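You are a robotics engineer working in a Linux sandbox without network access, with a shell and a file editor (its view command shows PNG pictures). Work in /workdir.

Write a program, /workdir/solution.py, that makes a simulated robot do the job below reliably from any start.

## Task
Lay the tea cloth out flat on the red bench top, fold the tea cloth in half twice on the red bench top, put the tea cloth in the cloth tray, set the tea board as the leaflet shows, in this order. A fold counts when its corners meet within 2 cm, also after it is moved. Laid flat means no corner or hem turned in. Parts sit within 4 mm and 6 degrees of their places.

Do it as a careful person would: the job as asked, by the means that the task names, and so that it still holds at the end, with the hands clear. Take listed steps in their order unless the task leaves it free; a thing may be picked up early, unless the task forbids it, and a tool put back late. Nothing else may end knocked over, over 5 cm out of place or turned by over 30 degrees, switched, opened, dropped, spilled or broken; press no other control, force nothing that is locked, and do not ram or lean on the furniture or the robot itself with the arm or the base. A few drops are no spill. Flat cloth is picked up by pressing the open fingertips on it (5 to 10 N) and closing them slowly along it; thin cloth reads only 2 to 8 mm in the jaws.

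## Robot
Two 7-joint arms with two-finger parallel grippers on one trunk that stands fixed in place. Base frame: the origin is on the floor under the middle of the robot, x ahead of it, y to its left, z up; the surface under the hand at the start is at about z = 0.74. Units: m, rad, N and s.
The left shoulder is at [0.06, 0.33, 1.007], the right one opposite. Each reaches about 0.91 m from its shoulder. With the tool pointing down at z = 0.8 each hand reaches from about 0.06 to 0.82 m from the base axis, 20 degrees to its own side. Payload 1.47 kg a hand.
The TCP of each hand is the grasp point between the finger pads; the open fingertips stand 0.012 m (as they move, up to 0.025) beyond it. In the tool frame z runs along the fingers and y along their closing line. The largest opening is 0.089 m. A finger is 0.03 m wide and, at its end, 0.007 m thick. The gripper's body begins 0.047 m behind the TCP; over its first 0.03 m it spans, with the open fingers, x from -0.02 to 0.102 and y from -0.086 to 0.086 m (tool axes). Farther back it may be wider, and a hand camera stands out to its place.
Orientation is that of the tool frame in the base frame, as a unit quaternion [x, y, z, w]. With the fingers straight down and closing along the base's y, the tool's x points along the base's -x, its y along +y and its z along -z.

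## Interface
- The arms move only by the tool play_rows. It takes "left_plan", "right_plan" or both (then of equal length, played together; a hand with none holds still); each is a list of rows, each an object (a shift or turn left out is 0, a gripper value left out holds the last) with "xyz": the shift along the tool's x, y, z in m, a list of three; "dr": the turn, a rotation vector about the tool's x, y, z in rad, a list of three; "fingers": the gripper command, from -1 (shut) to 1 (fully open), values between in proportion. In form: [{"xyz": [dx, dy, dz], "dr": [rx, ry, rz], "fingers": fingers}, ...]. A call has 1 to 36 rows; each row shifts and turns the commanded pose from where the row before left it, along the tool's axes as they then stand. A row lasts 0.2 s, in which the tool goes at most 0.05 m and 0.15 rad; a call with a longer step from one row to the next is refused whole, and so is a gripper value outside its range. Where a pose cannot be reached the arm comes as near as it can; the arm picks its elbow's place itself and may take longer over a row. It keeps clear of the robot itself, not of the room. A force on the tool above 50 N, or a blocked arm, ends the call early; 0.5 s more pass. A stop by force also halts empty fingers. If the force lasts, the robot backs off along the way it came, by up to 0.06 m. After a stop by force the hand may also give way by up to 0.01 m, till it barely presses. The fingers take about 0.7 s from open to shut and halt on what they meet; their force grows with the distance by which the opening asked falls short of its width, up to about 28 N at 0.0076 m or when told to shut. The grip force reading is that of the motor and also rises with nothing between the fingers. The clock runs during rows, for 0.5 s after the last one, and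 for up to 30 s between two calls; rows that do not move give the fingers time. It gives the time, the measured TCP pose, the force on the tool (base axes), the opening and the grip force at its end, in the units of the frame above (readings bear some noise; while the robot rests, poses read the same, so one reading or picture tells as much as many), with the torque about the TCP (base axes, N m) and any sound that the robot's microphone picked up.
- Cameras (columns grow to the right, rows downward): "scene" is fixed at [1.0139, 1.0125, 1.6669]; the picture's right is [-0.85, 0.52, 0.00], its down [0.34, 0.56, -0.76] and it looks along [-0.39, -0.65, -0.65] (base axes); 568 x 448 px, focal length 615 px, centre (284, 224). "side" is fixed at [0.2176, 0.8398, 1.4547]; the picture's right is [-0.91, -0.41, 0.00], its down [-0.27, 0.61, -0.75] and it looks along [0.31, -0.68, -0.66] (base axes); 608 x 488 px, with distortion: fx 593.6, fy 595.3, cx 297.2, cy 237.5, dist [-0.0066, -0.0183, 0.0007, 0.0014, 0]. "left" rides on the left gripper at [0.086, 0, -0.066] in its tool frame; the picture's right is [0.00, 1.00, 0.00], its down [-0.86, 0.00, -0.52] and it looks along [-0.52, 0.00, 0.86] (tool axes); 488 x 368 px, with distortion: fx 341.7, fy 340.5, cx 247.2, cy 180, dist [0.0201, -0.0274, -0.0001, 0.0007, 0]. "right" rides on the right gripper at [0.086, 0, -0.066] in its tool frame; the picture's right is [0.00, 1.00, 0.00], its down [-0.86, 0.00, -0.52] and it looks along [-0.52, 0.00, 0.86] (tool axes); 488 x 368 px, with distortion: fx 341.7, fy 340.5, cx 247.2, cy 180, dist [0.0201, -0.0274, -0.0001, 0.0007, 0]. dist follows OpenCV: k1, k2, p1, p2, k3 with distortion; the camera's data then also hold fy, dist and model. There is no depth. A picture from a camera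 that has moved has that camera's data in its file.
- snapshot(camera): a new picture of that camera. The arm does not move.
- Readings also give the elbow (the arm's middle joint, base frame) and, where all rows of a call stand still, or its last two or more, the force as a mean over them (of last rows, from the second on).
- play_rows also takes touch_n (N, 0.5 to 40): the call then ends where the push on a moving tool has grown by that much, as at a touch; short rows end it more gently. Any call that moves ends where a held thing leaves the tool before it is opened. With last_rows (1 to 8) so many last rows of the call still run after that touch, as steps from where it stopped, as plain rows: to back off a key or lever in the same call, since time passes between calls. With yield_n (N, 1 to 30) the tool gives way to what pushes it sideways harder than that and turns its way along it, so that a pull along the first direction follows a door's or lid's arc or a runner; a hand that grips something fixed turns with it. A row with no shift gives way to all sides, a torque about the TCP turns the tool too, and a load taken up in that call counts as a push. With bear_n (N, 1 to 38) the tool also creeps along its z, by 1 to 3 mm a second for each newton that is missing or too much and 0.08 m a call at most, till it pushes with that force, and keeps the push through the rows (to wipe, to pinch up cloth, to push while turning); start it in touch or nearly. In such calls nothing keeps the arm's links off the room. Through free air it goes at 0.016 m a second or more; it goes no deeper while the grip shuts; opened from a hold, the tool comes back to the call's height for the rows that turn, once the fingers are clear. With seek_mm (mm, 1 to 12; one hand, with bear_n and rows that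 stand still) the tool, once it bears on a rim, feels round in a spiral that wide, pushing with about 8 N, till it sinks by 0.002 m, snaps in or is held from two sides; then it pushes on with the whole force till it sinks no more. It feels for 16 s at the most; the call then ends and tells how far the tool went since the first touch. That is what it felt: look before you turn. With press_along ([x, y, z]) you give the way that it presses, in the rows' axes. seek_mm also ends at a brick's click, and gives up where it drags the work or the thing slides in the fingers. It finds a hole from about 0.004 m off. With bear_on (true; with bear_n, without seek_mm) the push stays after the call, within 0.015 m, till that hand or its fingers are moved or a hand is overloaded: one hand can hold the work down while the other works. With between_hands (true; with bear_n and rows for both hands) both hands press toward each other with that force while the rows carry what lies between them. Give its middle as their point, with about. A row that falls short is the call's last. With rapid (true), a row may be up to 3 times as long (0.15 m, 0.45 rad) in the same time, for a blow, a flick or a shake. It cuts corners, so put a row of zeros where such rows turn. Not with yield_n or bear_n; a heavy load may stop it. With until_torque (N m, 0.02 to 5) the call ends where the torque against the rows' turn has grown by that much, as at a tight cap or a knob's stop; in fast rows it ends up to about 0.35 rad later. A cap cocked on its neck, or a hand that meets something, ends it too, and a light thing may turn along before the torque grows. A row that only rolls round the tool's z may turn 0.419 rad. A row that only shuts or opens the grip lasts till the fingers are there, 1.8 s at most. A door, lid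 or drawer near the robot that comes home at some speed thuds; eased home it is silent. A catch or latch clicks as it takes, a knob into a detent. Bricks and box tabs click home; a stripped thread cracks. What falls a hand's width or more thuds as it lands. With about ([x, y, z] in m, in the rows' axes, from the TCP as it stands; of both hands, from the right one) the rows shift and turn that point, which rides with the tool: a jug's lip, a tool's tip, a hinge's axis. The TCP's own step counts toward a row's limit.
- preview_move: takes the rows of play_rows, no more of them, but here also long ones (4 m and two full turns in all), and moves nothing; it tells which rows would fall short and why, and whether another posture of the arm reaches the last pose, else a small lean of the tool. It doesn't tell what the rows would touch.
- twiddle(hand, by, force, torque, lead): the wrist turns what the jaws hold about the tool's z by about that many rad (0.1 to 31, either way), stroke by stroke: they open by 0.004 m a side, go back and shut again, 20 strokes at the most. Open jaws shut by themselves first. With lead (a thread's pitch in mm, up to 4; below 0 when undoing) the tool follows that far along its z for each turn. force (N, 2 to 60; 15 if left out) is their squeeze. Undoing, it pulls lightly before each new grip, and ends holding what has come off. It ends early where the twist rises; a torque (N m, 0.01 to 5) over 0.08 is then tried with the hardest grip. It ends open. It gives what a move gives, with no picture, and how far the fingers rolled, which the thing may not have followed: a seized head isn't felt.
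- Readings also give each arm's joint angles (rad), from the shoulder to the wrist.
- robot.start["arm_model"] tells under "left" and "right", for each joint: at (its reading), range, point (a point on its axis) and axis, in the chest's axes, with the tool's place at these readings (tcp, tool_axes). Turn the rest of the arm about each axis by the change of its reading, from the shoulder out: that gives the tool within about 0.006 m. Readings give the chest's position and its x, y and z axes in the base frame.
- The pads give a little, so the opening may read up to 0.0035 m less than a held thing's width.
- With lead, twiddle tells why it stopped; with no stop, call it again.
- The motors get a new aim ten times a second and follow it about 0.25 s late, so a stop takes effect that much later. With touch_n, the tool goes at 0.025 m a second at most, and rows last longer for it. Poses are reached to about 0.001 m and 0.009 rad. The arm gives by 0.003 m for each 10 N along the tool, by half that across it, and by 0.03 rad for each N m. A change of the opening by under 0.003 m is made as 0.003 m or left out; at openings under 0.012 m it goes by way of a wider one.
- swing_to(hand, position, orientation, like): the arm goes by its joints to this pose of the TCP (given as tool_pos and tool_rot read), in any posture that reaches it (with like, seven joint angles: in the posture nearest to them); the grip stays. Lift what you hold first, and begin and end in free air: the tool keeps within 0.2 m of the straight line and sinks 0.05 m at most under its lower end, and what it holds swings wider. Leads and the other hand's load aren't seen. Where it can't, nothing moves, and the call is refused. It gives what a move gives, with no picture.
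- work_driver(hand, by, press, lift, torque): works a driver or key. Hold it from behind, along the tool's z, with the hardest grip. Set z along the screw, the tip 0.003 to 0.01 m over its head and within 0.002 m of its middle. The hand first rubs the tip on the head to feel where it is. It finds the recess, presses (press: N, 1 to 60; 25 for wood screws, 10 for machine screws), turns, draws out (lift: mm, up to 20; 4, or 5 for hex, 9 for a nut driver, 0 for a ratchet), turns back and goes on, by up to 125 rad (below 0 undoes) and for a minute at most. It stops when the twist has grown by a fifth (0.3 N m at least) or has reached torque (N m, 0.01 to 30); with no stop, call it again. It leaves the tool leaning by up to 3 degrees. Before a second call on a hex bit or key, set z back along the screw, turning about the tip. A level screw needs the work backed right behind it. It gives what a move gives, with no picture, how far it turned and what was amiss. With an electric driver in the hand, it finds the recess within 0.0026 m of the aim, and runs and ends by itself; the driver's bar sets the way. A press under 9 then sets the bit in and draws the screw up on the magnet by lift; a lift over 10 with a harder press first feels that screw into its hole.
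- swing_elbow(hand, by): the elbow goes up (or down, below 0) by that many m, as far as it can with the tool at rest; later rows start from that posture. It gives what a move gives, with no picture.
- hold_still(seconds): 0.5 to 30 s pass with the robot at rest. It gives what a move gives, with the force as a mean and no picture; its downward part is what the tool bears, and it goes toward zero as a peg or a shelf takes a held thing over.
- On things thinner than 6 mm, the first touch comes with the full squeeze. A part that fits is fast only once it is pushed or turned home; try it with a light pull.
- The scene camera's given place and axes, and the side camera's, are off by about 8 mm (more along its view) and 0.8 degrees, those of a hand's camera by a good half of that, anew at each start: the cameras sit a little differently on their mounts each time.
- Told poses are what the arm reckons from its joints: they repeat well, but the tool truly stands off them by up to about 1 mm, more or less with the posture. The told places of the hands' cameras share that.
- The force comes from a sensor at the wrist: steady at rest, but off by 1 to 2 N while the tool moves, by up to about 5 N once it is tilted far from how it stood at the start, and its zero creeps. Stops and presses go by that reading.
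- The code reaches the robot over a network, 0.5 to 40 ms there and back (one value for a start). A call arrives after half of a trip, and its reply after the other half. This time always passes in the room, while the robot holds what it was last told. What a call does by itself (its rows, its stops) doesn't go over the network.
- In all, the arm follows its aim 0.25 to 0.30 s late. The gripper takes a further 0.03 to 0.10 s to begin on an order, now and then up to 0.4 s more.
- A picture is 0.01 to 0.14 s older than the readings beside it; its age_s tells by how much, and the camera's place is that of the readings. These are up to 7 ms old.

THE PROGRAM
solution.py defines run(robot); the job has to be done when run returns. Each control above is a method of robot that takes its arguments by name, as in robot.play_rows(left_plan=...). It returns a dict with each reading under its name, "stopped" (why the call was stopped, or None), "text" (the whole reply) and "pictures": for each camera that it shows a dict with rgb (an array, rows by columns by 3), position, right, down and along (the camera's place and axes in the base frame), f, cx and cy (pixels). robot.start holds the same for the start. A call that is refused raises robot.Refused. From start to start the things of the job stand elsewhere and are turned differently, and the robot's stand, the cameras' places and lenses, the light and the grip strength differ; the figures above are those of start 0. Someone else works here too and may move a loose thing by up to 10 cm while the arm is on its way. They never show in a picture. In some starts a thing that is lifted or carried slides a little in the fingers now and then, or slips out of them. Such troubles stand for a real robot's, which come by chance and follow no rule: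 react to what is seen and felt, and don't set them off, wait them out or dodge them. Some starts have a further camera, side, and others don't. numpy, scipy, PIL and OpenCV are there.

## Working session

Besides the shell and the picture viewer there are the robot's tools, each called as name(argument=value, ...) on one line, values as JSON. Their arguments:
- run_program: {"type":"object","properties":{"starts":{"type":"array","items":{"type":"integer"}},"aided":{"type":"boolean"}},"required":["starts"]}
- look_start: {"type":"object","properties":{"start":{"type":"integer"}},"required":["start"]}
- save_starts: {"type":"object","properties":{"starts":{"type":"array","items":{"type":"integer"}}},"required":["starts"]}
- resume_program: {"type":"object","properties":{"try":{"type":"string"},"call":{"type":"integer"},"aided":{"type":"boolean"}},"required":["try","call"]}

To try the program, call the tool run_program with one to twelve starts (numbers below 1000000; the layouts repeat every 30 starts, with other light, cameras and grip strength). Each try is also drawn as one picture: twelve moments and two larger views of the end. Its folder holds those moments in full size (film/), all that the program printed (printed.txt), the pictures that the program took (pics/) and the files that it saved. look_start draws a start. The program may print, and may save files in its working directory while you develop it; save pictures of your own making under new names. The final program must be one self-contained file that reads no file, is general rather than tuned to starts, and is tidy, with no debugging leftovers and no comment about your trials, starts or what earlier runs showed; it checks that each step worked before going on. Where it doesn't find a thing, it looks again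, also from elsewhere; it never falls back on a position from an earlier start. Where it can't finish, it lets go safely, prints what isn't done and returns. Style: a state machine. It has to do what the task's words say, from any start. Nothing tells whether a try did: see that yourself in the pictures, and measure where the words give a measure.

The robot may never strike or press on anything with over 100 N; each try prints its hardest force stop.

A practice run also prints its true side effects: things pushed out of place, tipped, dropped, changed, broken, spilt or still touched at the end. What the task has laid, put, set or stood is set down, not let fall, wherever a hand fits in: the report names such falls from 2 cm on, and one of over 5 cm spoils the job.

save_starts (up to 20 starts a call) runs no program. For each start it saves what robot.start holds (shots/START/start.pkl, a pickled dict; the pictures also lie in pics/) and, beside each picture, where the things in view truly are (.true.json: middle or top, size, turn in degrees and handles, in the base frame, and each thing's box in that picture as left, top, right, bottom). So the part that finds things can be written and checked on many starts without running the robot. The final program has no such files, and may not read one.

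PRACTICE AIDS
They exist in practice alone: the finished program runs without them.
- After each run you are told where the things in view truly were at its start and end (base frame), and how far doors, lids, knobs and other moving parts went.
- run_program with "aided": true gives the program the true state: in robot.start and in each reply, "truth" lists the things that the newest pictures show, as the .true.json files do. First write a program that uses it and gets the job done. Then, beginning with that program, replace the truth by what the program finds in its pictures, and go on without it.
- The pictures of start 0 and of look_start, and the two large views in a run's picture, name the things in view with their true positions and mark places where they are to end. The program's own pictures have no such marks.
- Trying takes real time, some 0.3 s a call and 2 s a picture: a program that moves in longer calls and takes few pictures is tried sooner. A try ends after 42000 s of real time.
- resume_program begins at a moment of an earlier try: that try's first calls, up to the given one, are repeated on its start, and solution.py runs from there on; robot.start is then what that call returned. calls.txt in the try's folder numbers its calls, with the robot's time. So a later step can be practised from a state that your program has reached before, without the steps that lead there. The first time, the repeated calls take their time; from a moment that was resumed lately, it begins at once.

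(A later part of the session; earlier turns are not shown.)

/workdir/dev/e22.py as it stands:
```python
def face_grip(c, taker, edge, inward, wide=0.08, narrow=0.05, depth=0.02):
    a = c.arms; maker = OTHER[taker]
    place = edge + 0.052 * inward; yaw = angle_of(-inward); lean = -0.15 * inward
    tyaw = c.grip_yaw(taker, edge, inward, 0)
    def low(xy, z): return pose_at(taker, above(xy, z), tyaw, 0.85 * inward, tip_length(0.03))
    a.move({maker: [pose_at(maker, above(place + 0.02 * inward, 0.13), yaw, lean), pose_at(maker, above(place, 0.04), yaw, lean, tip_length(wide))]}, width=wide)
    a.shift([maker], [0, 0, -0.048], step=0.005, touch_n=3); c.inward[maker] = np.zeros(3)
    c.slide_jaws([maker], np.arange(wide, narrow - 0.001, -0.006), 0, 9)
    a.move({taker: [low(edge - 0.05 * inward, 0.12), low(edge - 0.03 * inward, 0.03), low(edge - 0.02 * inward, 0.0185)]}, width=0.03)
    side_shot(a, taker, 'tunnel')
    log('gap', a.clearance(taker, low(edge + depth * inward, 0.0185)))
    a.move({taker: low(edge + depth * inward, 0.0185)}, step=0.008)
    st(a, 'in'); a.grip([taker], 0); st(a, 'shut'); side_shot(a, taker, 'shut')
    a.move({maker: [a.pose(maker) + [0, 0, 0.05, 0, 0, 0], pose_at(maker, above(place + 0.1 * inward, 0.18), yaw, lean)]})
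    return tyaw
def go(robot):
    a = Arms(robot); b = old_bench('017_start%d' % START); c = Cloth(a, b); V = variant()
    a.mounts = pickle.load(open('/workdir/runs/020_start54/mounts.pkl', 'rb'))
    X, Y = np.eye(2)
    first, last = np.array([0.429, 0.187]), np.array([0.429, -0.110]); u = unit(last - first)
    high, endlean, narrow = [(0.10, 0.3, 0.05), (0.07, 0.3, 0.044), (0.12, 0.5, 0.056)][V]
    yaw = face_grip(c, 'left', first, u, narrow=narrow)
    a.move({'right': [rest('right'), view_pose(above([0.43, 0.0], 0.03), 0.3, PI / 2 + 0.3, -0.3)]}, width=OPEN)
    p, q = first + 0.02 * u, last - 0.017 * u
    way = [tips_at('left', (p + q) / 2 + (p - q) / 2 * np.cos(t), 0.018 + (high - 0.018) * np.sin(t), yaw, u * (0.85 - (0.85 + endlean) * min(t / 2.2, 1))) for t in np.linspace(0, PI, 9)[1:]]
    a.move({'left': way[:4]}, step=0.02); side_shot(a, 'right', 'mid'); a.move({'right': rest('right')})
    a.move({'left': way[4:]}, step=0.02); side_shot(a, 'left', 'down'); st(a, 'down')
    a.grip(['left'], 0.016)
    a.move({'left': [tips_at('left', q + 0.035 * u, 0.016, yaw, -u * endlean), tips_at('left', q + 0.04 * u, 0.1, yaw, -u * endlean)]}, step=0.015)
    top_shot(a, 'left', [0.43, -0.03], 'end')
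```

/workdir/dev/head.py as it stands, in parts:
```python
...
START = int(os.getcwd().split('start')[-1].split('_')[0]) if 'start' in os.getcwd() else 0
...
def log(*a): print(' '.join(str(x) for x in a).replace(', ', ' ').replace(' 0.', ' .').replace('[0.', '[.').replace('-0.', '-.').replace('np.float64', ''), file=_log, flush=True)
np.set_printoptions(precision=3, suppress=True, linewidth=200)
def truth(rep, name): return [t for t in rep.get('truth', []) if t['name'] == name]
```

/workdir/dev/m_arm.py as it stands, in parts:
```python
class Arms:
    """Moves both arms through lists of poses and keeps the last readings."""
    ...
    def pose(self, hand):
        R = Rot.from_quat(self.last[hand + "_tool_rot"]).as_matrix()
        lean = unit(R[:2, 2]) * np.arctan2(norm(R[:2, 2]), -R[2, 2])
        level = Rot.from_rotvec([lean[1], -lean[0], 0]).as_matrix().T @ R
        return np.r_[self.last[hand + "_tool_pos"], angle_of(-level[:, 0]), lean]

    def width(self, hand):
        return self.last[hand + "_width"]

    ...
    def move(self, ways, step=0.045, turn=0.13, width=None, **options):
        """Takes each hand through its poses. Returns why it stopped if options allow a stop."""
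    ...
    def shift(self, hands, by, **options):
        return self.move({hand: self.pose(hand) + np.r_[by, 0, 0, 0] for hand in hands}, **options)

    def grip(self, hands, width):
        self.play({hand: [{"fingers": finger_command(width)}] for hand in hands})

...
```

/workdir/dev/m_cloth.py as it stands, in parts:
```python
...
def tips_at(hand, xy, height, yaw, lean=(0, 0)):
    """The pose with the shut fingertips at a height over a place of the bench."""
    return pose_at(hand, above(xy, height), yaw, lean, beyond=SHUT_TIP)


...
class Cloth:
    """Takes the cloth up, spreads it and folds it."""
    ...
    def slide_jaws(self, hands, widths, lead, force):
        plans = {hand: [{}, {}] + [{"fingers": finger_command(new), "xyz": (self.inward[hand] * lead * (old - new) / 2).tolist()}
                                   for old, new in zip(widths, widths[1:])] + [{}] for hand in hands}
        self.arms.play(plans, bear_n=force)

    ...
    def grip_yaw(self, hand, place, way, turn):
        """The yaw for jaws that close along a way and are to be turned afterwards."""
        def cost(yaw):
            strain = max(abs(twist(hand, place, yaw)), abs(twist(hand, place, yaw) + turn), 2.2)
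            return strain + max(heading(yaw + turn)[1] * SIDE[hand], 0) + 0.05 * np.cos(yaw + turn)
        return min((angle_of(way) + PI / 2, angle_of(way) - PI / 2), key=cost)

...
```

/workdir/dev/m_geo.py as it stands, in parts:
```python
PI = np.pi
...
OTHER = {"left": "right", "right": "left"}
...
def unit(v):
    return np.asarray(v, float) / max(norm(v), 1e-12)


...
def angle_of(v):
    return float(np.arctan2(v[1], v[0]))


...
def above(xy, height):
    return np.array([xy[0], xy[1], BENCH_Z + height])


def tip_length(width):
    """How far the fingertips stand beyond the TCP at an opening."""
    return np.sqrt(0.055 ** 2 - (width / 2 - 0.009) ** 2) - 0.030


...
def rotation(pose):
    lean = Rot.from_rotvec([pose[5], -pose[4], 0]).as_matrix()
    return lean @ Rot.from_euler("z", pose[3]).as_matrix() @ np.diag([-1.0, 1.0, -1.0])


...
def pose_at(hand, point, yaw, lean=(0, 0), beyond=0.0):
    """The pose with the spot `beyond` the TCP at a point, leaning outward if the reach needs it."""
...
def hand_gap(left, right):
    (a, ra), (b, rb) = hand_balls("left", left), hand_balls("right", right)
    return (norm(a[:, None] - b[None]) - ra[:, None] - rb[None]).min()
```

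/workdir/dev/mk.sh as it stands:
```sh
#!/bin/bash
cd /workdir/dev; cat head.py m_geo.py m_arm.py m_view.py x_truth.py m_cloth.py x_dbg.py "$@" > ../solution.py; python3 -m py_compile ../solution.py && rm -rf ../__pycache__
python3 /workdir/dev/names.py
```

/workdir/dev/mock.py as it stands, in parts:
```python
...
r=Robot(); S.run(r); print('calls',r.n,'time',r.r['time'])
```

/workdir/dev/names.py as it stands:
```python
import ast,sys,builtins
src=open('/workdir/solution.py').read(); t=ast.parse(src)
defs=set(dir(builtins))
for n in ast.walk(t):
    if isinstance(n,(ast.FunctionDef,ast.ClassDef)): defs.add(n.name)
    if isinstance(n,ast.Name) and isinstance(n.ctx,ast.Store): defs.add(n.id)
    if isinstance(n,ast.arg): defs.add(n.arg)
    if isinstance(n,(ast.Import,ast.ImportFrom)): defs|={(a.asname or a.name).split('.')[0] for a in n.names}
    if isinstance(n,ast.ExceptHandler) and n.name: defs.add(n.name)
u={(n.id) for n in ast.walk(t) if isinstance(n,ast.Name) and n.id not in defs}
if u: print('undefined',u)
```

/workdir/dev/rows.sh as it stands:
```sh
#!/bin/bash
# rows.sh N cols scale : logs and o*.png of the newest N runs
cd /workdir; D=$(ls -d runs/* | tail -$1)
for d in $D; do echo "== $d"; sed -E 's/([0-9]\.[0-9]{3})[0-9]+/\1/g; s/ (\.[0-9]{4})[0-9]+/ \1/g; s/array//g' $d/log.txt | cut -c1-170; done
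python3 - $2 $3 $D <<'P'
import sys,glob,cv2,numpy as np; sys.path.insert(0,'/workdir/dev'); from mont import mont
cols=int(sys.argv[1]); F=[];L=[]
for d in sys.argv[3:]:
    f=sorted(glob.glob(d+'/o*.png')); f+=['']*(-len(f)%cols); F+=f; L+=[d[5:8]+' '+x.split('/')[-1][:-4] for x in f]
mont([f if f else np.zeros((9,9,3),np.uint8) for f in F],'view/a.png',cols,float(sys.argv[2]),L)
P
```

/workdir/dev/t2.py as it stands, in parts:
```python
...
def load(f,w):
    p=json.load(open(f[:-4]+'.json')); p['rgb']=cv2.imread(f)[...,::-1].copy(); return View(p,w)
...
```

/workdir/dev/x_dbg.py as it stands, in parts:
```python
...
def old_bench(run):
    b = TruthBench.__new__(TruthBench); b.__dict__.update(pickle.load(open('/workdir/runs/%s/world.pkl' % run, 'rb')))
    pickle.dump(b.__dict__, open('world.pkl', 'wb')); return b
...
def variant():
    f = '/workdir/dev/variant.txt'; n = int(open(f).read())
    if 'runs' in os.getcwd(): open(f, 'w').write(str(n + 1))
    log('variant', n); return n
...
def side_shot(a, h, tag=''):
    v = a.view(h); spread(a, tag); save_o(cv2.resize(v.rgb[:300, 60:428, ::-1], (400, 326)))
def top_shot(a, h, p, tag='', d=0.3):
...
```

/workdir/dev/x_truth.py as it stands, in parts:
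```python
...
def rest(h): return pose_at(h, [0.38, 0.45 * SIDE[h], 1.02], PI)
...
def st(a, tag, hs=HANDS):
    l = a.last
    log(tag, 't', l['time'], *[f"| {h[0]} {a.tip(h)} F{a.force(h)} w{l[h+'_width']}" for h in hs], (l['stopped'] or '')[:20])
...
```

View /workdir/view/a.png

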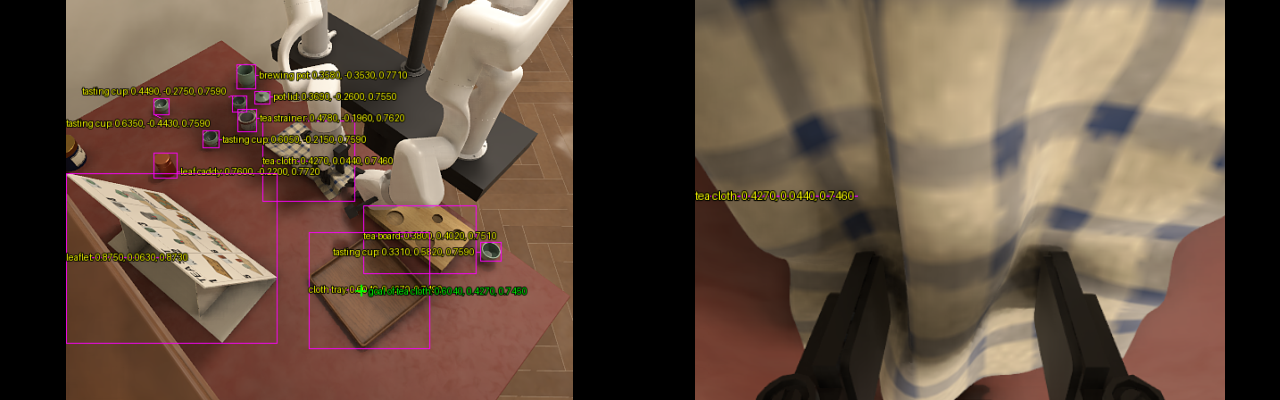

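```bash
cd /workdir; python3 - <<'E'
s=open('dev/e22.py').read()
s=s.replace("place = edge + 0.052 * inward; yaw = angle_of(-inward); lean = -0.15 * inward","place = edge + 0.07 * inward; yaw = angle_of(-inward); lean = -0.25 * inward")
s=s.replace("a.move({taker: low(edge + depth * inward, 0.0185)}, step=0.008)\n","st(a, 'pre'); r = a.move({taker: low(edge + depth * inward, 0.0185)}, step=0.008, touch_n=6); log(r, a.last[taker + '_torque'], a.last[taker + '_joint angles'])\n")
s=s.replace("[(0.10, 0.3, 0.05), (0.07","[(0.10, 0.3, 0.05), (0.07")
open('dev/e22.py','w').write(s)
E
echo 0 > dev/variant.txt; dev/mk.sh e22.py; python3 dev/mock.py 54 2>&1 | grep -a -E "gap|calls|Error"
```

```text
gap .023588954723762844
calls 15 time 41.699999999999996
```

resume_program(try="runs/033_start54", call=158, aided=true)

```text
start 54: the program ran to its end; ended at 348 s after 19 calls; force stops 1, the hardest at 50 N; side effects: none; picture: runs/041_start54/film.png
truly, at the start (base frame, m): tea cloth middle [0.564, 0.074, 0.756], its own corners [[0.572, 0.166, 0.745], [0.509, 0.107, 0.742], [0.489, 0.039, 0.751], [0.618, 0.04, 0.741]], 25% lying open; red bench top top [0.675, 0.08, 0.74], turned -90.0 degrees; tray top [0.604, 0.427, 0.745], turned -98.0 degrees; tea board middle [0.38, 0.402, 0.751], turned -89.0 degrees; brewing pot middle [0.358, -0.353, 0.771], turned -105.0 degrees; leaf caddy middle [0.76, -0.22, 0.772], turned 23.0 degrees; tasting cup middle [0.332, 0.196, 0.759], turned 97.0 degrees; tasting cup middle [0.605, -0.215, 0.759], turned 14.0 degrees; tasting cup middle [0.357, 0.045, 0.759], turned -95.0 degrees; tasting cup middle [0.635, -0.443, 0.759], turned -17.0 degrees; tea strainer middle [0.478, -0.196, 0.762], turned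 -110.0 degrees; pot lid middle [0.369, -0.26, 0.755], turned 165.0 degrees; cloth tray middle [0.604, 0.427, 0.749], turned -98.0 degrees
truly, at the end (base frame, m): tea cloth middle [0.428, 0.045, 0.743], its own corners [[0.355, -0.097, 0.749], [0.355, -0.101, 0.741], [0.361, 0.19, 0.741], [0.361, 0.192, 0.743]], 50% lying open; red bench top top [0.675, 0.08, 0.74], turned -90.0 degrees; tray top [0.604, 0.427, 0.745], turned -98.0 degrees; tea board middle [0.38, 0.402, 0.751], turned -89.0 degrees; brewing pot middle [0.358, -0.353, 0.771], turned -105.0 degrees; leaf caddy middle [0.76, -0.22, 0.772], turned 23.0 degrees; tasting cup middle [0.331, 0.582, 0.759], turned 166.0 degrees; tasting cup middle [0.605, -0.215, 0.759], turned 14.0 degrees; tasting cup middle [0.449, -0.275, 0.759], turned -123.0 degrees; tasting cup middle [0.635, -0.443, 0.759], turned -17.0 degrees; tea strainer middle [0.478, -0.196, 0.762], turned -110.0 degrees; pot lid middle [0.369, -0.26, 0.755], turned 165.0 degrees
```

```bash
cd /workdir; dev/rows.sh 1 5 0.8
```

```text
== runs/041_start54
variant 0
tunnel max2d 290 max3d 290 [[-4 -142 9] [-3 -146 1] [4 143 1] [4 145 3]] top .763
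gap .0228
pre t 325.5 | l [.432 .213 .763] F[-4.9  7.7 16.6] w0.030 | r [.43  .12  .745] F[-.6  .  10.3] w0.048 
stopped in row 1 (left hand): the force on the tool passed its limit at 50 N (the readings are from after the stop); the commanded pose is now the measured one [-.05 -.01
in t 326.4 | l [.432 .21  .762] F[ .   .3 -.2] w0.029 | r [.43  .12  .746] F[ .4 -.7  .9] w0.048 stopped in row 1 (le
shut t 327.3 | l [.432 .211 .762] F[-.1   .38 -.08] w0.0 | r [.43  .12  .746] F[ .34 -.65  1.37] w0.048 
shut max2d 290 max3d 290 [[-4 -142 9] [-3 -146 1] [4 143 1] [4 145 3]] top .763
mid max2d 293 max3d 293 [[-3 -143 9] [-3 -147 1] [3 144 1] [3 146 3]] top .754
down max2d 293 max3d 293 [[-3 -143 9] [-3 -147 1] [3 144 1] [3 146 3]] top .754
down t 343.6 | l [ .43  -.094  .759] F[.  .3 .8] w0.0 | r [ .38  -.45   1.008] F[ .2 -.2  .4] w0.088 
end max2d 293 max3d 293 [[-3 -143 9] [-3 -147 1] [3 144 1] [3 146 3]] top .754
```

View /workdir/view/a.png

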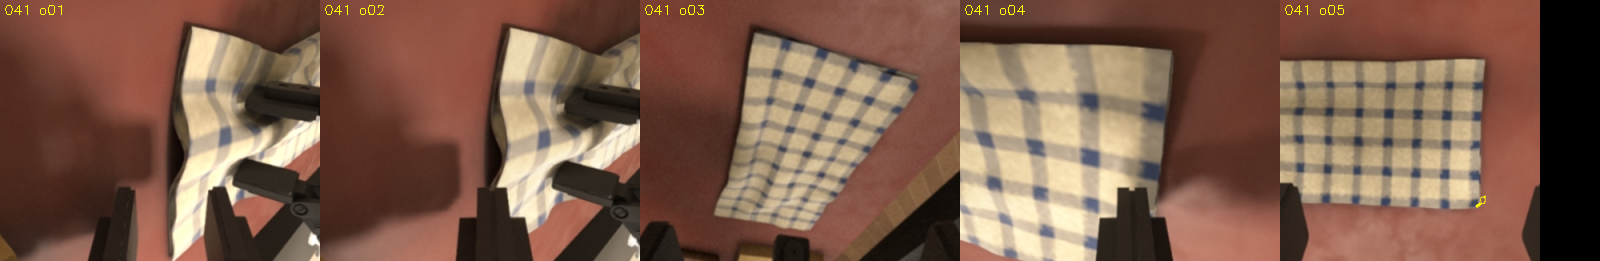

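```bash
cd /workdir; grep -a "stopped in row 1 (left" runs/041_start54/log.txt | head -1 | cut -c150-; python3 - <<'E'
import cv2,glob,pickle,numpy as np
# gripper outline from a side picture, if any
import json
print(sorted(glob.glob('runs/041_start54/film/*')))
E
```

```text
asured one [-.05 -.01 .01] [.202 .255 -.293 2.473 1.187 .969 -1.054]
['runs/041_start54/film/00_310s.png', 'runs/041_start54/film/01_310s.png', 'runs/041_start54/film/02_326s.png', 'runs/041_start54/film/03_326s.png', 'runs/041_start54/film/04_326s.png', 'runs/041_start54/film/05_326s.png', 'runs/041_start54/film/06_344s.png', 'runs/041_start54/film/07_344s.png', 'runs/041_start54/film/08_344s.png', 'runs/041_start54/film/09_344s.png', 'runs/041_start54/film/10_348s.png', 'runs/041_start54/film/11_348s.png']
```

```bash
cd /workdir; cat > /tmp/g.py <<'E'
import numpy as np
from scipy.spatial.transform import Rotation as Rot
exec(open('dev/m_geo.py').read())
u=np.array([0,-1.]); e=np.array([.43,.187])
for tl in (.6,.7,.8):
  for ml in (.2,.35,.5):
    print(tl,ml,[round(1000*hand_gap(pose_at('left',above(e+.018*u,.016),PI,tl*u,.0245),pose_at('right',above(e+(d-.015*np.cos(ml))*u,.002+.015*np.sin(ml)),PI/2,-ml*u,.022))) for d in (.05,.06,.07)])
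E
python3 /tmp/g.py
```

```text
0.6 0.2 [-25, -16, -7]
0.6 0.35 [-9, 1, 10]
0.6 0.5 [-5, 5, 15]
0.7 0.2 [-17, -8, 1]
0.7 0.35 [-7, 3, 13]
0.7 0.5 [-4, 6, 16]
0.8 0.2 [-8, 1, 10]
0.8 0.35 [-6, 4, 14]
0.8 0.5 [-3, 7, 17]
```

```bash
cd /workdir; python3 - <<'E'
s=open('dev/e22.py').read()
s=s.replace("place = edge + 0.07 * inward; yaw = angle_of(-inward); lean = -0.25 * inward","place = edge + 0.042 * inward; yaw = angle_of(-inward); lean = -0.35 * inward")
s=s.replace("0.85 * inward","0.68 * inward").replace("0.0185","0.016").replace("(0.85 - (0.85 + endlean)","(0.68 - (0.68 + endlean)")
s=s.replace("[(0.10, 0.3, 0.05), (0.07","[(0.10, 0.3, 0.044), (0.07").replace("depth=0.02","depth=0.018").replace("first + 0.02 * u","first + 0.018 * u")
s=s.replace("log(r, a.last[taker + '_torque'], a.last[taker + '_joint angles'])","log(r and r[:40], a.last[taker + '_torque'])")
open('dev/e22.py','w').write(s)
E
echo 0 > dev/variant.txt; dev/mk.sh e22.py; python3 dev/mock.py 54 2>&1 | grep -a -E "gap|calls|Error"
```

```text
gap -.002098237412149574
calls 15 time 41.5
```

resume_program(try="runs/033_start54", call=158, aided=true)

```text
start 54: the program ran to its end; ended at 333 s after 9 calls; force stops 0; side effects: tc cloth is still touched; picture: runs/042_start54/film.png
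truly, at the start (base frame, m): tea cloth middle [0.564, 0.074, 0.756], its own corners [[0.572, 0.166, 0.745], [0.509, 0.107, 0.742], [0.489, 0.039, 0.751], [0.618, 0.04, 0.741]], 25% lying open; red bench top top [0.675, 0.08, 0.74], turned -90.0 degrees; tray top [0.604, 0.427, 0.745], turned -98.0 degrees; tea board middle [0.38, 0.402, 0.751], turned -89.0 degrees; brewing pot middle [0.358, -0.353, 0.771], turned -105.0 degrees; leaf caddy middle [0.76, -0.22, 0.772], turned 23.0 degrees; tasting cup middle [0.332, 0.196, 0.759], turned 97.0 degrees; tasting cup middle [0.605, -0.215, 0.759], turned 14.0 degrees; tasting cup middle [0.357, 0.045, 0.759], turned -95.0 degrees; tasting cup middle [0.635, -0.443, 0.759], turned -17.0 degrees; tea strainer middle [0.478, -0.196, 0.762], turned -110.0 degrees; pot lid middle [0.369, -0.26, 0.755], turned 165.0 degrees; cloth tray middle [0.604, 0.427, 0.749], turned -98.0 degrees
truly, at the end (base frame, m): tea cloth middle [0.427, 0.048, 0.746], its own corners [[0.355, -0.095, 0.748], [0.356, -0.099, 0.741], [0.377, 0.194, 0.741], [0.38, 0.194, 0.744]], 44% lying open; red bench top top [0.675, 0.08, 0.74], turned -90.0 degrees; tray top [0.604, 0.427, 0.745], turned -98.0 degrees; tea board middle [0.38, 0.402, 0.751], turned -89.0 degrees; brewing pot middle [0.358, -0.353, 0.771], turned -105.0 degrees; leaf caddy middle [0.76, -0.22, 0.772], turned 23.0 degrees; tasting cup middle [0.331, 0.582, 0.759], turned 166.0 degrees; tasting cup middle [0.605, -0.215, 0.759], turned 14.0 degrees; tasting cup middle [0.449, -0.275, 0.759], turned -123.0 degrees; tasting cup middle [0.635, -0.443, 0.759], turned -17.0 degrees; tea strainer middle [0.478, -0.196, 0.762], turned -110.0 degrees; pot lid middle [0.369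, -0.26, 0.755], turned 165.0 degrees; cloth tray middle [0.604, 0.427, 0.749], turned -98.0 degrees; leaflet middle [0.875, 0.063, 0.873], turned -81.0 degrees
```

```bash
cd /workdir; dev/rows.sh 1 5 0.8
```

```text
== runs/042_start54
variant 0
tunnel max2d 291 max3d 291 [[-8 -141 8] [-6 -146 1] [7 143 1] [8 145 2]] top .769
gap -.005342771070602749
pre t 324.8 | l [.429 .206 .756] F[-.2  .5  .2] w0.029 | r [.432 .15  .747] F[.6 .6 9.5] w0.041 
None [-.07 .0 .01]
in t 326.8 | l [.43  .17  .756] F[-.1  .6 -.2] w0.029 | r [.432 .15  .747] F[.6 .4 9.4] w0.041 
shut t 332.4 | l [.429 .17  .757] F[-.15  .65 -.15] w0.003 | r [.432 .15  .747] F[.54 .51 9.47] w0.041 
shut max2d 292 max3d 292 [[-12 -143 8] [-10 -147 1] [10 145 1] [12 145 6]] top .772
 969 in go
    yaw = face_grip(c 'left' first u narrow=narrow)
  File "solution.py" line 961 in face_grip
    a.move({maker: [a.pose(maker) + [0 0 .05 0 0 0] pose_at(maker above(place + .1 * inward .18) yaw lean)]})
    ~~~~~~^^^^^^^^^^^^^^^^^^^^^^^^^^^^^^^^^^^^^^^^^^^^^^^^^^^^^^^^^^^^^^^^^^^^^^^^^^^^^^^^^^^^^^^^^^^^^^^^^^^^^^^^^^^^^^^^
  File "solution.py" line 180 in move
    raise Trouble("a move was stopped: " + str(stopped))
<run_path>.Trouble: a move was stopped: stopped in row 3 (right hand): the held thing left the tool; the commanded pose is now the measured one
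```

View /workdir/view/a.png

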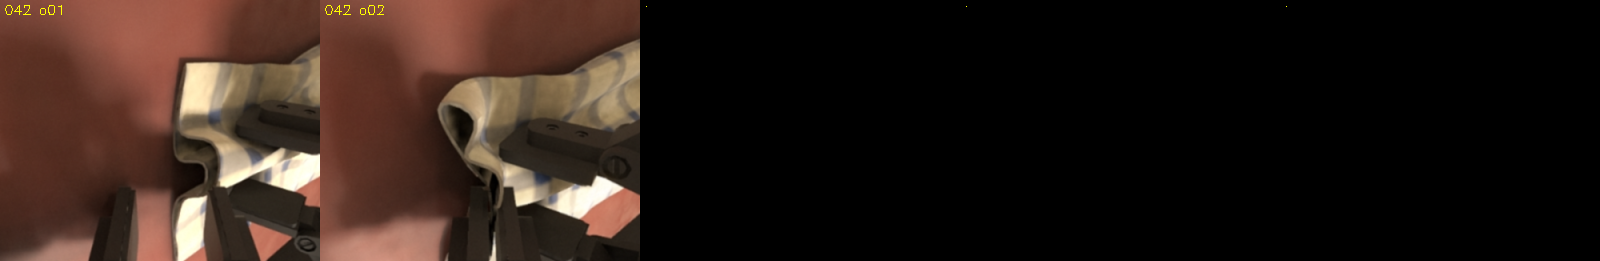

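```bash
cd /workdir; python3 - <<'E'
s=open('dev/e22.py').read()
s=s.replace("    a.move({maker: [a.pose(maker) + [0, 0, 0.05, 0, 0, 0], pose_at(maker, above(place + 0.1 * inward, 0.18), yaw, lean)]})",
"    a.shift([maker], [0, 0, 0.006], width=narrow + 0.012); a.move({maker: [a.pose(maker) + np.r_[0.02 * inward, 0.05, 0, 0, 0], pose_at(maker, above(place + 0.1 * inward, 0.18), yaw, lean)]}); side_shot(a, taker, 'free')")
s=s.replace("[(0.10, 0.3, 0.044), (0.07, 0.3, 0.044), (0.12, 0.5, 0.056)]","[(0.10, 0.3, 0.056), (0.07, 0.3, 0.050), (0.12, 0.5, 0.062)]").replace("wide=0.08","wide=0.086")
s=s.replace("step=0.008, touch_n=6); log(r and r[:40], a.last[taker + '_torque'])","step=0.008)").replace("st(a, 'pre'); ","").replace("st(a, 'in'); ","")
s=s.replace("side_shot(a, taker, 'shut')","pass")
open('dev/e22.py','w').write(s)
E
echo 0 > dev/variant.txt; dev/mk.sh e22.py; python3 dev/mock.py 54 2>&1 | grep -a -E "gap|calls|Error"
```

```text
gap -.0027760877859638114
calls 16 time 41.800000000000004
```

resume_program(try="runs/033_start54", call=158, aided=true)

```text
start 54: the program ran to its end; ended at 356 s after 20 calls; force stops 0; side effects: none; picture: runs/043_start54/film.png
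truly, at the start (base frame, m): tea cloth middle [0.564, 0.074, 0.756], its own corners [[0.572, 0.166, 0.745], [0.509, 0.107, 0.742], [0.489, 0.039, 0.751], [0.618, 0.04, 0.741]], 25% lying open; red bench top top [0.675, 0.08, 0.74], turned -90.0 degrees; tray top [0.604, 0.427, 0.745], turned -98.0 degrees; tea board middle [0.38, 0.402, 0.751], turned -89.0 degrees; brewing pot middle [0.358, -0.353, 0.771], turned -105.0 degrees; leaf caddy middle [0.76, -0.22, 0.772], turned 23.0 degrees; tasting cup middle [0.332, 0.196, 0.759], turned 97.0 degrees; tasting cup middle [0.605, -0.215, 0.759], turned 14.0 degrees; tasting cup middle [0.357, 0.045, 0.759], turned -95.0 degrees; tasting cup middle [0.635, -0.443, 0.759], turned -17.0 degrees; tea strainer middle [0.478, -0.196, 0.762], turned -110.0 degrees; pot lid middle [0.369, -0.26, 0.755], turned 165.0 degrees; cloth tray middle [0.604, 0.427, 0.749], turned -98.0 degrees
truly, at the end (base frame, m): tea cloth middle [0.429, -0.043, 0.745], its own corners [[0.356, -0.096, 0.746], [0.358, -0.1, 0.741], [0.366, -0.121, 0.744], [0.363, -0.131, 0.743]], 29% lying open; red bench top top [0.675, 0.08, 0.74], turned -90.0 degrees; tray top [0.604, 0.427, 0.745], turned -98.0 degrees; tea board middle [0.38, 0.402, 0.751], turned -89.0 degrees; brewing pot middle [0.358, -0.353, 0.771], turned -105.0 degrees; leaf caddy middle [0.76, -0.22, 0.772], turned 23.0 degrees; tasting cup middle [0.331, 0.582, 0.759], turned 166.0 degrees; tasting cup middle [0.605, -0.215, 0.759], turned 14.0 degrees; tasting cup middle [0.449, -0.275, 0.759], turned -123.0 degrees; tasting cup middle [0.635, -0.443, 0.759], turned -17.0 degrees; tea strainer middle [0.478, -0.196, 0.762], turned -110.0 degrees; pot lid middle [0.369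, -0.26, 0.755], turned 165.0 degrees
```

resume_program(try="runs/033_start54", call=158, aided=true)

```text
start 54: the program ran to its end; ended at 356 s after 20 calls; force stops 0; side effects: none; picture: runs/044_start54/film.png
truly, at the start (base frame, m): tea cloth middle [0.564, 0.074, 0.756], its own corners [[0.572, 0.166, 0.745], [0.509, 0.107, 0.742], [0.489, 0.039, 0.751], [0.618, 0.04, 0.741]], 25% lying open; red bench top top [0.675, 0.08, 0.74], turned -90.0 degrees; tray top [0.604, 0.427, 0.745], turned -98.0 degrees; tea board middle [0.38, 0.402, 0.751], turned -89.0 degrees; brewing pot middle [0.358, -0.353, 0.771], turned -105.0 degrees; leaf caddy middle [0.76, -0.22, 0.772], turned 23.0 degrees; tasting cup middle [0.332, 0.196, 0.759], turned 97.0 degrees; tasting cup middle [0.605, -0.215, 0.759], turned 14.0 degrees; tasting cup middle [0.357, 0.045, 0.759], turned -95.0 degrees; tasting cup middle [0.635, -0.443, 0.759], turned -17.0 degrees; tea strainer middle [0.478, -0.196, 0.762], turned -110.0 degrees; pot lid middle [0.369, -0.26, 0.755], turned 165.0 degrees; cloth tray middle [0.604, 0.427, 0.749], turned -98.0 degrees
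truly, at the end (base frame, m): tea cloth middle [0.428, -0.034, 0.746], its own corners [[0.356, -0.097, 0.75], [0.356, -0.101, 0.741], [0.372, -0.11, 0.747], [0.372, -0.113, 0.746]], 25% lying open; red bench top top [0.675, 0.08, 0.74], turned -90.0 degrees; tray top [0.604, 0.427, 0.745], turned -98.0 degrees; tea board middle [0.38, 0.402, 0.751], turned -89.0 degrees; brewing pot middle [0.358, -0.353, 0.771], turned -105.0 degrees; leaf caddy middle [0.76, -0.22, 0.772], turned 23.0 degrees; tasting cup middle [0.331, 0.582, 0.759], turned 166.0 degrees; tasting cup middle [0.605, -0.215, 0.759], turned 14.0 degrees; tasting cup middle [0.449, -0.275, 0.759], turned -123.0 degrees; tasting cup middle [0.635, -0.443, 0.759], turned -17.0 degrees; tea strainer middle [0.478, -0.196, 0.762], turned -110.0 degrees; pot lid middle [0.369, -0.26, 0.755], turned 165.0 degrees
```

```bash
cd /workdir; dev/rows.sh 2 5 0.8
```

```text
== runs/043_start54
variant 0
tunnel max2d 293 max3d 293 [[-5 -143 8] [-3 -147 1] [4 143 1] [5 146 2]] top .766
gap -.005693893164572243
shut t 334.1 | l [.429 .169 .755] F[-.12  .45  .39] w0.004 | r [.431 .15  .747] F[ .01  1.1  10.5 ] w0.055 
free max2d 295 max3d 295 [[-11 -144 9] [-10 -148 1] [14 146 1] [6 147 1]] top .772
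mid max2d 188 max3d 201 [[-16 -84 9] [-15 -88 1] [24 96 71] [8 77 73]] top .863
down max2d 65 max3d 66 [[-14 -20 6] [-12 -24 1] [23 31 9] [5 14 25]] top .781
down t 351.4 | l [ .43  -.093  .758] F[-.5  .4  1.6] w0.004 | r [ .379 -.449  1.007] F[.1 .  .3] w0.088 
end max2d 36 max3d 36 [[-5 16 6] [-3 12 1] [5 -9 4] [2 -19 3]] top .763
== runs/044_start54
variant 1
tunnel max2d 292 max3d 292 [[-9 -142 8] [-7 -147 1] [9 143 1] [9 146 3]] top .771
gap -.0059249189332385155
shut t 332.4 | l [.429 .169 .756] F[.05 .59 .01] w0.002 | r [.43  .15  .746] F[-.71  .16 10.49] w0.048 
free max2d 295 max3d 295 [[-13 -143 9] [-12 -147 1] [8 147 2] [16 144 18]] top .77
mid max2d 157 max3d 173 [[-12 -72 9] [-11 -76 1] [6 80 71] [17 70 90]] top .832
down max2d 25 max3d 42 [[-12 3 9] [-11 -1 1] [11 -1 36] [13 -2 36]] top .778
down t 350.7 | l [ .427 -.094  .758] F[-.1  .3  .8] w0.002 | r [ .38  -.448  1.007] F[-.3  .4  .1] w0.088 
end max2d 23 max3d 23 [[-8 8 10] [-8 4 1] [8 -5 7] [8 -8 6]] top .781
```

View /workdir/view/a.png

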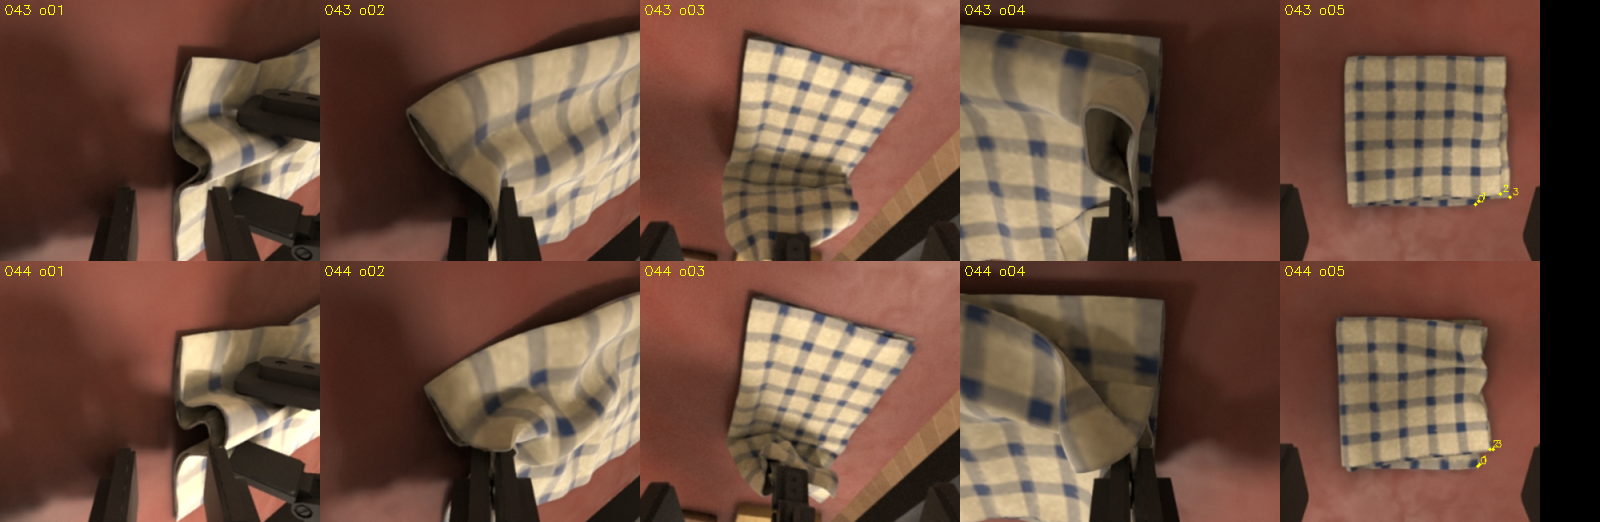

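```bash
cd /workdir
cat > dev/e23.py <<'E'
def face_grip(c, taker, edge, inward, wide, narrow, loose, depth=0.018, ml=0.35, inset=0.042):
    a = c.arms; maker = OTHER[taker]
    place = edge + inset * inward; yaw = angle_of(-inward); lean = -ml * inward
    tyaw = c.grip_yaw(taker, edge, inward, 0)
    def low(xy, z): return pose_at(taker, above(xy, z), tyaw, 0.68 * inward, tip_length(0.03))
    a.move({maker: [pose_at(maker, above(place + 0.02 * inward, 0.13), yaw, lean), pose_at(maker, above(place, 0.04), yaw, lean, tip_length(wide))]}, width=wide)
    a.shift([maker], [0, 0, -0.048], step=0.005, touch_n=3); c.inward[maker] = np.zeros(3)
    c.slide_jaws([maker], np.linspace(wide, narrow, 6), 0, 9)
    a.move({taker: [low(edge - 0.05 * inward, 0.12), low(edge - 0.03 * inward, 0.03), low(edge - 0.02 * inward, 0.016)]}, width=0.03)
    side_shot(a, taker, 'tunnel')
    a.move({taker: low(edge + depth * inward, 0.016)}, step=0.008)
    a.grip([taker], loose)
    if loose: c.slide_jaws([maker], np.linspace(narrow, wide - 0.01, 4), 0, 6); a.shift([maker], [0, 0, 0.006])
    else: a.shift([maker], [0, 0, 0.006], width=narrow + 0.012)
    a.move({maker: [a.pose(maker) + np.r_[0.02 * inward, 0.05, 0, 0, 0], pose_at(maker, above(place + 0.1 * inward, 0.18), yaw, lean), rest(maker)]})
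    if loose: a.grip([taker], 0)
    log('width', a.width(taker)); side_shot(a, taker, 'free')
    return tyaw
def go(robot):
    a = Arms(robot); b = old_bench('017_start%d' % START); c = Cloth(a, b); V = variant()
    a.mounts = pickle.load(open('/workdir/runs/020_start54/mounts.pkl', 'rb'))
    X, Y = np.eye(2)
    first, last = np.array([0.429, 0.190]), np.array([0.429, -0.103]); u = unit(last - first)
    high, endlean, narrow, loose = [(0.06, 0.6, 0.054, 0.013), (0.05, 0.3, 0.05, 0.013), (0.06, 0.6, 0.058, 0)][V]
    yaw = face_grip(c, 'left', first, u, 0.086, narrow, loose)
    p, q = first + 0.018 * u, last - 0.018 * u
    way = [tips_at('left', p + 0.03 * u, high, yaw, 0.3 * u), tips_at('left', p + 0.09 * u, high, yaw, -endlean * 0.6 * u), tips_at('left', q - 0.08 * u, high - 0.01, yaw, -endlean * u), tips_at('left', q - 0.02 * u, 0.024, yaw, -endlean * u), tips_at('left', q, 0.018, yaw, -endlean * u)]
    a.move({'left': way}, step=0.02); side_shot(a, 'left', 'down'); log(way[-1])
    a.grip(['left'], 0.02)
    a.move({'left': [way[-1] - np.r_[0.03 * rotation(way[-1])[:, 2], 0, 0, 0], tips_at('left', q + 0.02 * u, 0.1, yaw)]}, step=0.015)
    top_shot(a, 'left', [0.43, -0.03], 'end')
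E
echo 0 > dev/variant.txt; dev/mk.sh e23.py; python3 dev/mock.py 54 2>&1 | grep -a -E "gap|calls|Error|^\["
```

```text
[ .429 -.099  .778 -3.142  .     .6  ]
calls 15 time 38.1
```

resume_program(try="runs/033_start54", call=158, aided=true)

```text
start 54: the program ran to its end; ended at 332 s after 10 calls; force stops 0; side effects: tc cloth is still touched; picture: runs/045_start54/film.png
truly, at the start (base frame, m): tea cloth middle [0.564, 0.074, 0.756], its own corners [[0.572, 0.166, 0.745], [0.509, 0.107, 0.742], [0.489, 0.039, 0.751], [0.618, 0.04, 0.741]], 25% lying open; red bench top top [0.675, 0.08, 0.74], turned -90.0 degrees; tray top [0.604, 0.427, 0.745], turned -98.0 degrees; tea board middle [0.38, 0.402, 0.751], turned -89.0 degrees; brewing pot middle [0.358, -0.353, 0.771], turned -105.0 degrees; leaf caddy middle [0.76, -0.22, 0.772], turned 23.0 degrees; tasting cup middle [0.332, 0.196, 0.759], turned 97.0 degrees; tasting cup middle [0.605, -0.215, 0.759], turned 14.0 degrees; tasting cup middle [0.357, 0.045, 0.759], turned -95.0 degrees; tasting cup middle [0.635, -0.443, 0.759], turned -17.0 degrees; tea strainer middle [0.478, -0.196, 0.762], turned -110.0 degrees; pot lid middle [0.369, -0.26, 0.755], turned 165.0 degrees; cloth tray middle [0.604, 0.427, 0.749], turned -98.0 degrees
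truly, at the end (base frame, m): tea cloth middle [0.424, 0.044, 0.744], its own corners [[0.357, -0.098, 0.749], [0.358, -0.102, 0.741], [0.363, 0.19, 0.741], [0.37, 0.191, 0.742]], 47% lying open; red bench top top [0.675, 0.08, 0.74], turned -90.0 degrees; tray top [0.604, 0.427, 0.745], turned -98.0 degrees; tea board middle [0.38, 0.402, 0.751], turned -89.0 degrees; brewing pot middle [0.358, -0.353, 0.771], turned -105.0 degrees; leaf caddy middle [0.76, -0.22, 0.772], turned 23.0 degrees; tasting cup middle [0.331, 0.582, 0.759], turned 166.0 degrees; tasting cup middle [0.605, -0.215, 0.759], turned 14.0 degrees; tasting cup middle [0.449, -0.275, 0.759], turned -123.0 degrees; tasting cup middle [0.635, -0.443, 0.759], turned -17.0 degrees; tea strainer middle [0.478, -0.196, 0.762], turned -110.0 degrees; pot lid middle [0.369, -0.26, 0.755], turned 165.0 degrees; cloth tray middle [0.604, 0.427, 0.749], turned -98.0 degrees; leaflet middle [0.875, 0.063, 0.873], turned -81.0 degrees
```

resume_program(try="runs/033_start54", call=158, aided=true)

```text
start 54: the program ran to its end; ended at 354 s after 18 calls; force stops 0; side effects: none; picture: runs/046_start54/film.png
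truly, at the start (base frame, m): tea cloth middle [0.564, 0.074, 0.756], its own corners [[0.572, 0.166, 0.745], [0.509, 0.107, 0.742], [0.489, 0.039, 0.751], [0.618, 0.04, 0.741]], 25% lying open; red bench top top [0.675, 0.08, 0.74], turned -90.0 degrees; tray top [0.604, 0.427, 0.745], turned -98.0 degrees; tea board middle [0.38, 0.402, 0.751], turned -89.0 degrees; brewing pot middle [0.358, -0.353, 0.771], turned -105.0 degrees; leaf caddy middle [0.76, -0.22, 0.772], turned 23.0 degrees; tasting cup middle [0.332, 0.196, 0.759], turned 97.0 degrees; tasting cup middle [0.605, -0.215, 0.759], turned 14.0 degrees; tasting cup middle [0.357, 0.045, 0.759], turned -95.0 degrees; tasting cup middle [0.635, -0.443, 0.759], turned -17.0 degrees; tea strainer middle [0.478, -0.196, 0.762], turned -110.0 degrees; pot lid middle [0.369, -0.26, 0.755], turned 165.0 degrees; cloth tray middle [0.604, 0.427, 0.749], turned -98.0 degrees
truly, at the end (base frame, m): tea cloth middle [0.428, -0.029, 0.746], its own corners [[0.356, -0.099, 0.75], [0.357, -0.104, 0.741], [0.368, -0.093, 0.75], [0.368, -0.103, 0.752]], 27% lying open; red bench top top [0.675, 0.08, 0.74], turned -90.0 degrees; tray top [0.604, 0.427, 0.745], turned -98.0 degrees; tea board middle [0.38, 0.402, 0.751], turned -89.0 degrees; brewing pot middle [0.358, -0.353, 0.771], turned -105.0 degrees; leaf caddy middle [0.76, -0.22, 0.772], turned 23.0 degrees; tasting cup middle [0.331, 0.582, 0.759], turned 166.0 degrees; tasting cup middle [0.605, -0.215, 0.759], turned 14.0 degrees; tasting cup middle [0.449, -0.275, 0.759], turned -123.0 degrees; tasting cup middle [0.635, -0.443, 0.759], turned -17.0 degrees; tea strainer middle [0.478, -0.196, 0.762], turned -110.0 degrees; pot lid middle [0.369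, -0.26, 0.755], turned 165.0 degrees
```

resume_program(try="runs/033_start54", call=158, aided=true)

```text
start 54: the program ran to its end; ended at 348 s after 16 calls; force stops 0; side effects: none; picture: runs/047_start54/film.png
truly, at the start (base frame, m): tea cloth middle [0.564, 0.074, 0.756], its own corners [[0.572, 0.166, 0.745], [0.509, 0.107, 0.742], [0.489, 0.039, 0.751], [0.618, 0.04, 0.741]], 25% lying open; red bench top top [0.675, 0.08, 0.74], turned -90.0 degrees; tray top [0.604, 0.427, 0.745], turned -98.0 degrees; tea board middle [0.38, 0.402, 0.751], turned -89.0 degrees; brewing pot middle [0.358, -0.353, 0.771], turned -105.0 degrees; leaf caddy middle [0.76, -0.22, 0.772], turned 23.0 degrees; tasting cup middle [0.332, 0.196, 0.759], turned 97.0 degrees; tasting cup middle [0.605, -0.215, 0.759], turned 14.0 degrees; tasting cup middle [0.357, 0.045, 0.759], turned -95.0 degrees; tasting cup middle [0.635, -0.443, 0.759], turned -17.0 degrees; tea strainer middle [0.478, -0.196, 0.762], turned -110.0 degrees; pot lid middle [0.369, -0.26, 0.755], turned 165.0 degrees; cloth tray middle [0.604, 0.427, 0.749], turned -98.0 degrees
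truly, at the end (base frame, m): tea cloth middle [0.429, -0.028, 0.746], its own corners [[0.357, -0.098, 0.75], [0.357, -0.102, 0.741], [0.386, -0.095, 0.746], [0.375, -0.102, 0.753]], 27% lying open; red bench top top [0.675, 0.08, 0.74], turned -90.0 degrees; tray top [0.604, 0.427, 0.745], turned -98.0 degrees; tea board middle [0.38, 0.402, 0.751], turned -89.0 degrees; brewing pot middle [0.358, -0.353, 0.771], turned -105.0 degrees; leaf caddy middle [0.76, -0.22, 0.772], turned 23.0 degrees; tasting cup middle [0.331, 0.582, 0.759], turned 166.0 degrees; tasting cup middle [0.605, -0.215, 0.759], turned 14.0 degrees; tasting cup middle [0.449, -0.275, 0.759], turned -123.0 degrees; tasting cup middle [0.635, -0.443, 0.759], turned -17.0 degrees; tea strainer middle [0.478, -0.196, 0.762], turned -110.0 degrees; pot lid middle [0.369, -0.26, 0.755], turned 165.0 degrees
```

```bash
cd /workdir; dev/rows.sh 3 4 0.8
```

```text
== runs/045_start54
variant 0
tunnel max2d 291 max3d 291 [[-8 -142 8] [-6 -146 1] [7 143 1] [7 145 2]] top .771
arrow loose)
  File "solution.py" line 962 in face_grip
    a.move({maker: [a.pose(maker) + np.r_[.02 * inward .05 0 0 0] pose_at(maker above(place + .1 * inward .18) yaw lean) rest(maker)]})
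    ~~~~~~^^^^^^^^^^^^^^^^^^^^^^^^^^^^^^^^^^^^^^^^^^^^^^^^^^^^^^^^^^^^^^^^^^^^^^^^^^^^^^^^^^^^^^^^^^^^^^^^^^^^^^^^^^^^^^^^^^^^^^^^^^^^^^^^^^^^^^^^^^^
  File "solution.py" line 180 in move
    raise Trouble("a move was stopped: " + str(stopped))
<run_path>.Trouble: a move was stopped: stopped in row 1 (right hand): the held thing left the tool; the commanded pose is now the measured one

== runs/046_start54
variant 1
tunnel max2d 294 max3d 294 [[-10 -143 8] [-8 -148 1] [9 144 1] [9 147 2]] top .775
width .002
free max2d 294 max3d 294 [[-8 -143 9] [-7 -148 1] [6 145 3] [8 146 5]] top .765
down max2d 19 max3d 27 [[-7 -3 9] [-5 -7 1] [5 9 17] [8 0 24]] top .764
[ .429 -.092  .781 -3.142  .     .3  ]
end max2d 16 max3d 18 [[-6 1 10] [-5 -4 1] [6 7 10] [6 -3 12]] top .764
== runs/047_start54
variant 2
tunnel max2d 294 max3d 294 [[-8 -143 8] [-6 -147 1] [7 144 1] [8 147 2]] top .771
width .002
free max2d 296 max3d 296 [[-11 -144 9] [-10 -149 1] [6 147 2] [14 146 11]] top .765
down max2d 33 max3d 34 [[-12 -4 9] [-11 -8 1] [13 15 10] [10 -4 24]] top .771
[ .429 -.099  .778 -3.142  .     .6  ]
end max2d 30 max3d 30 [[-12 1 10] [-12 -3 1] [17 4 6] [6 -3 13]] top .769
```

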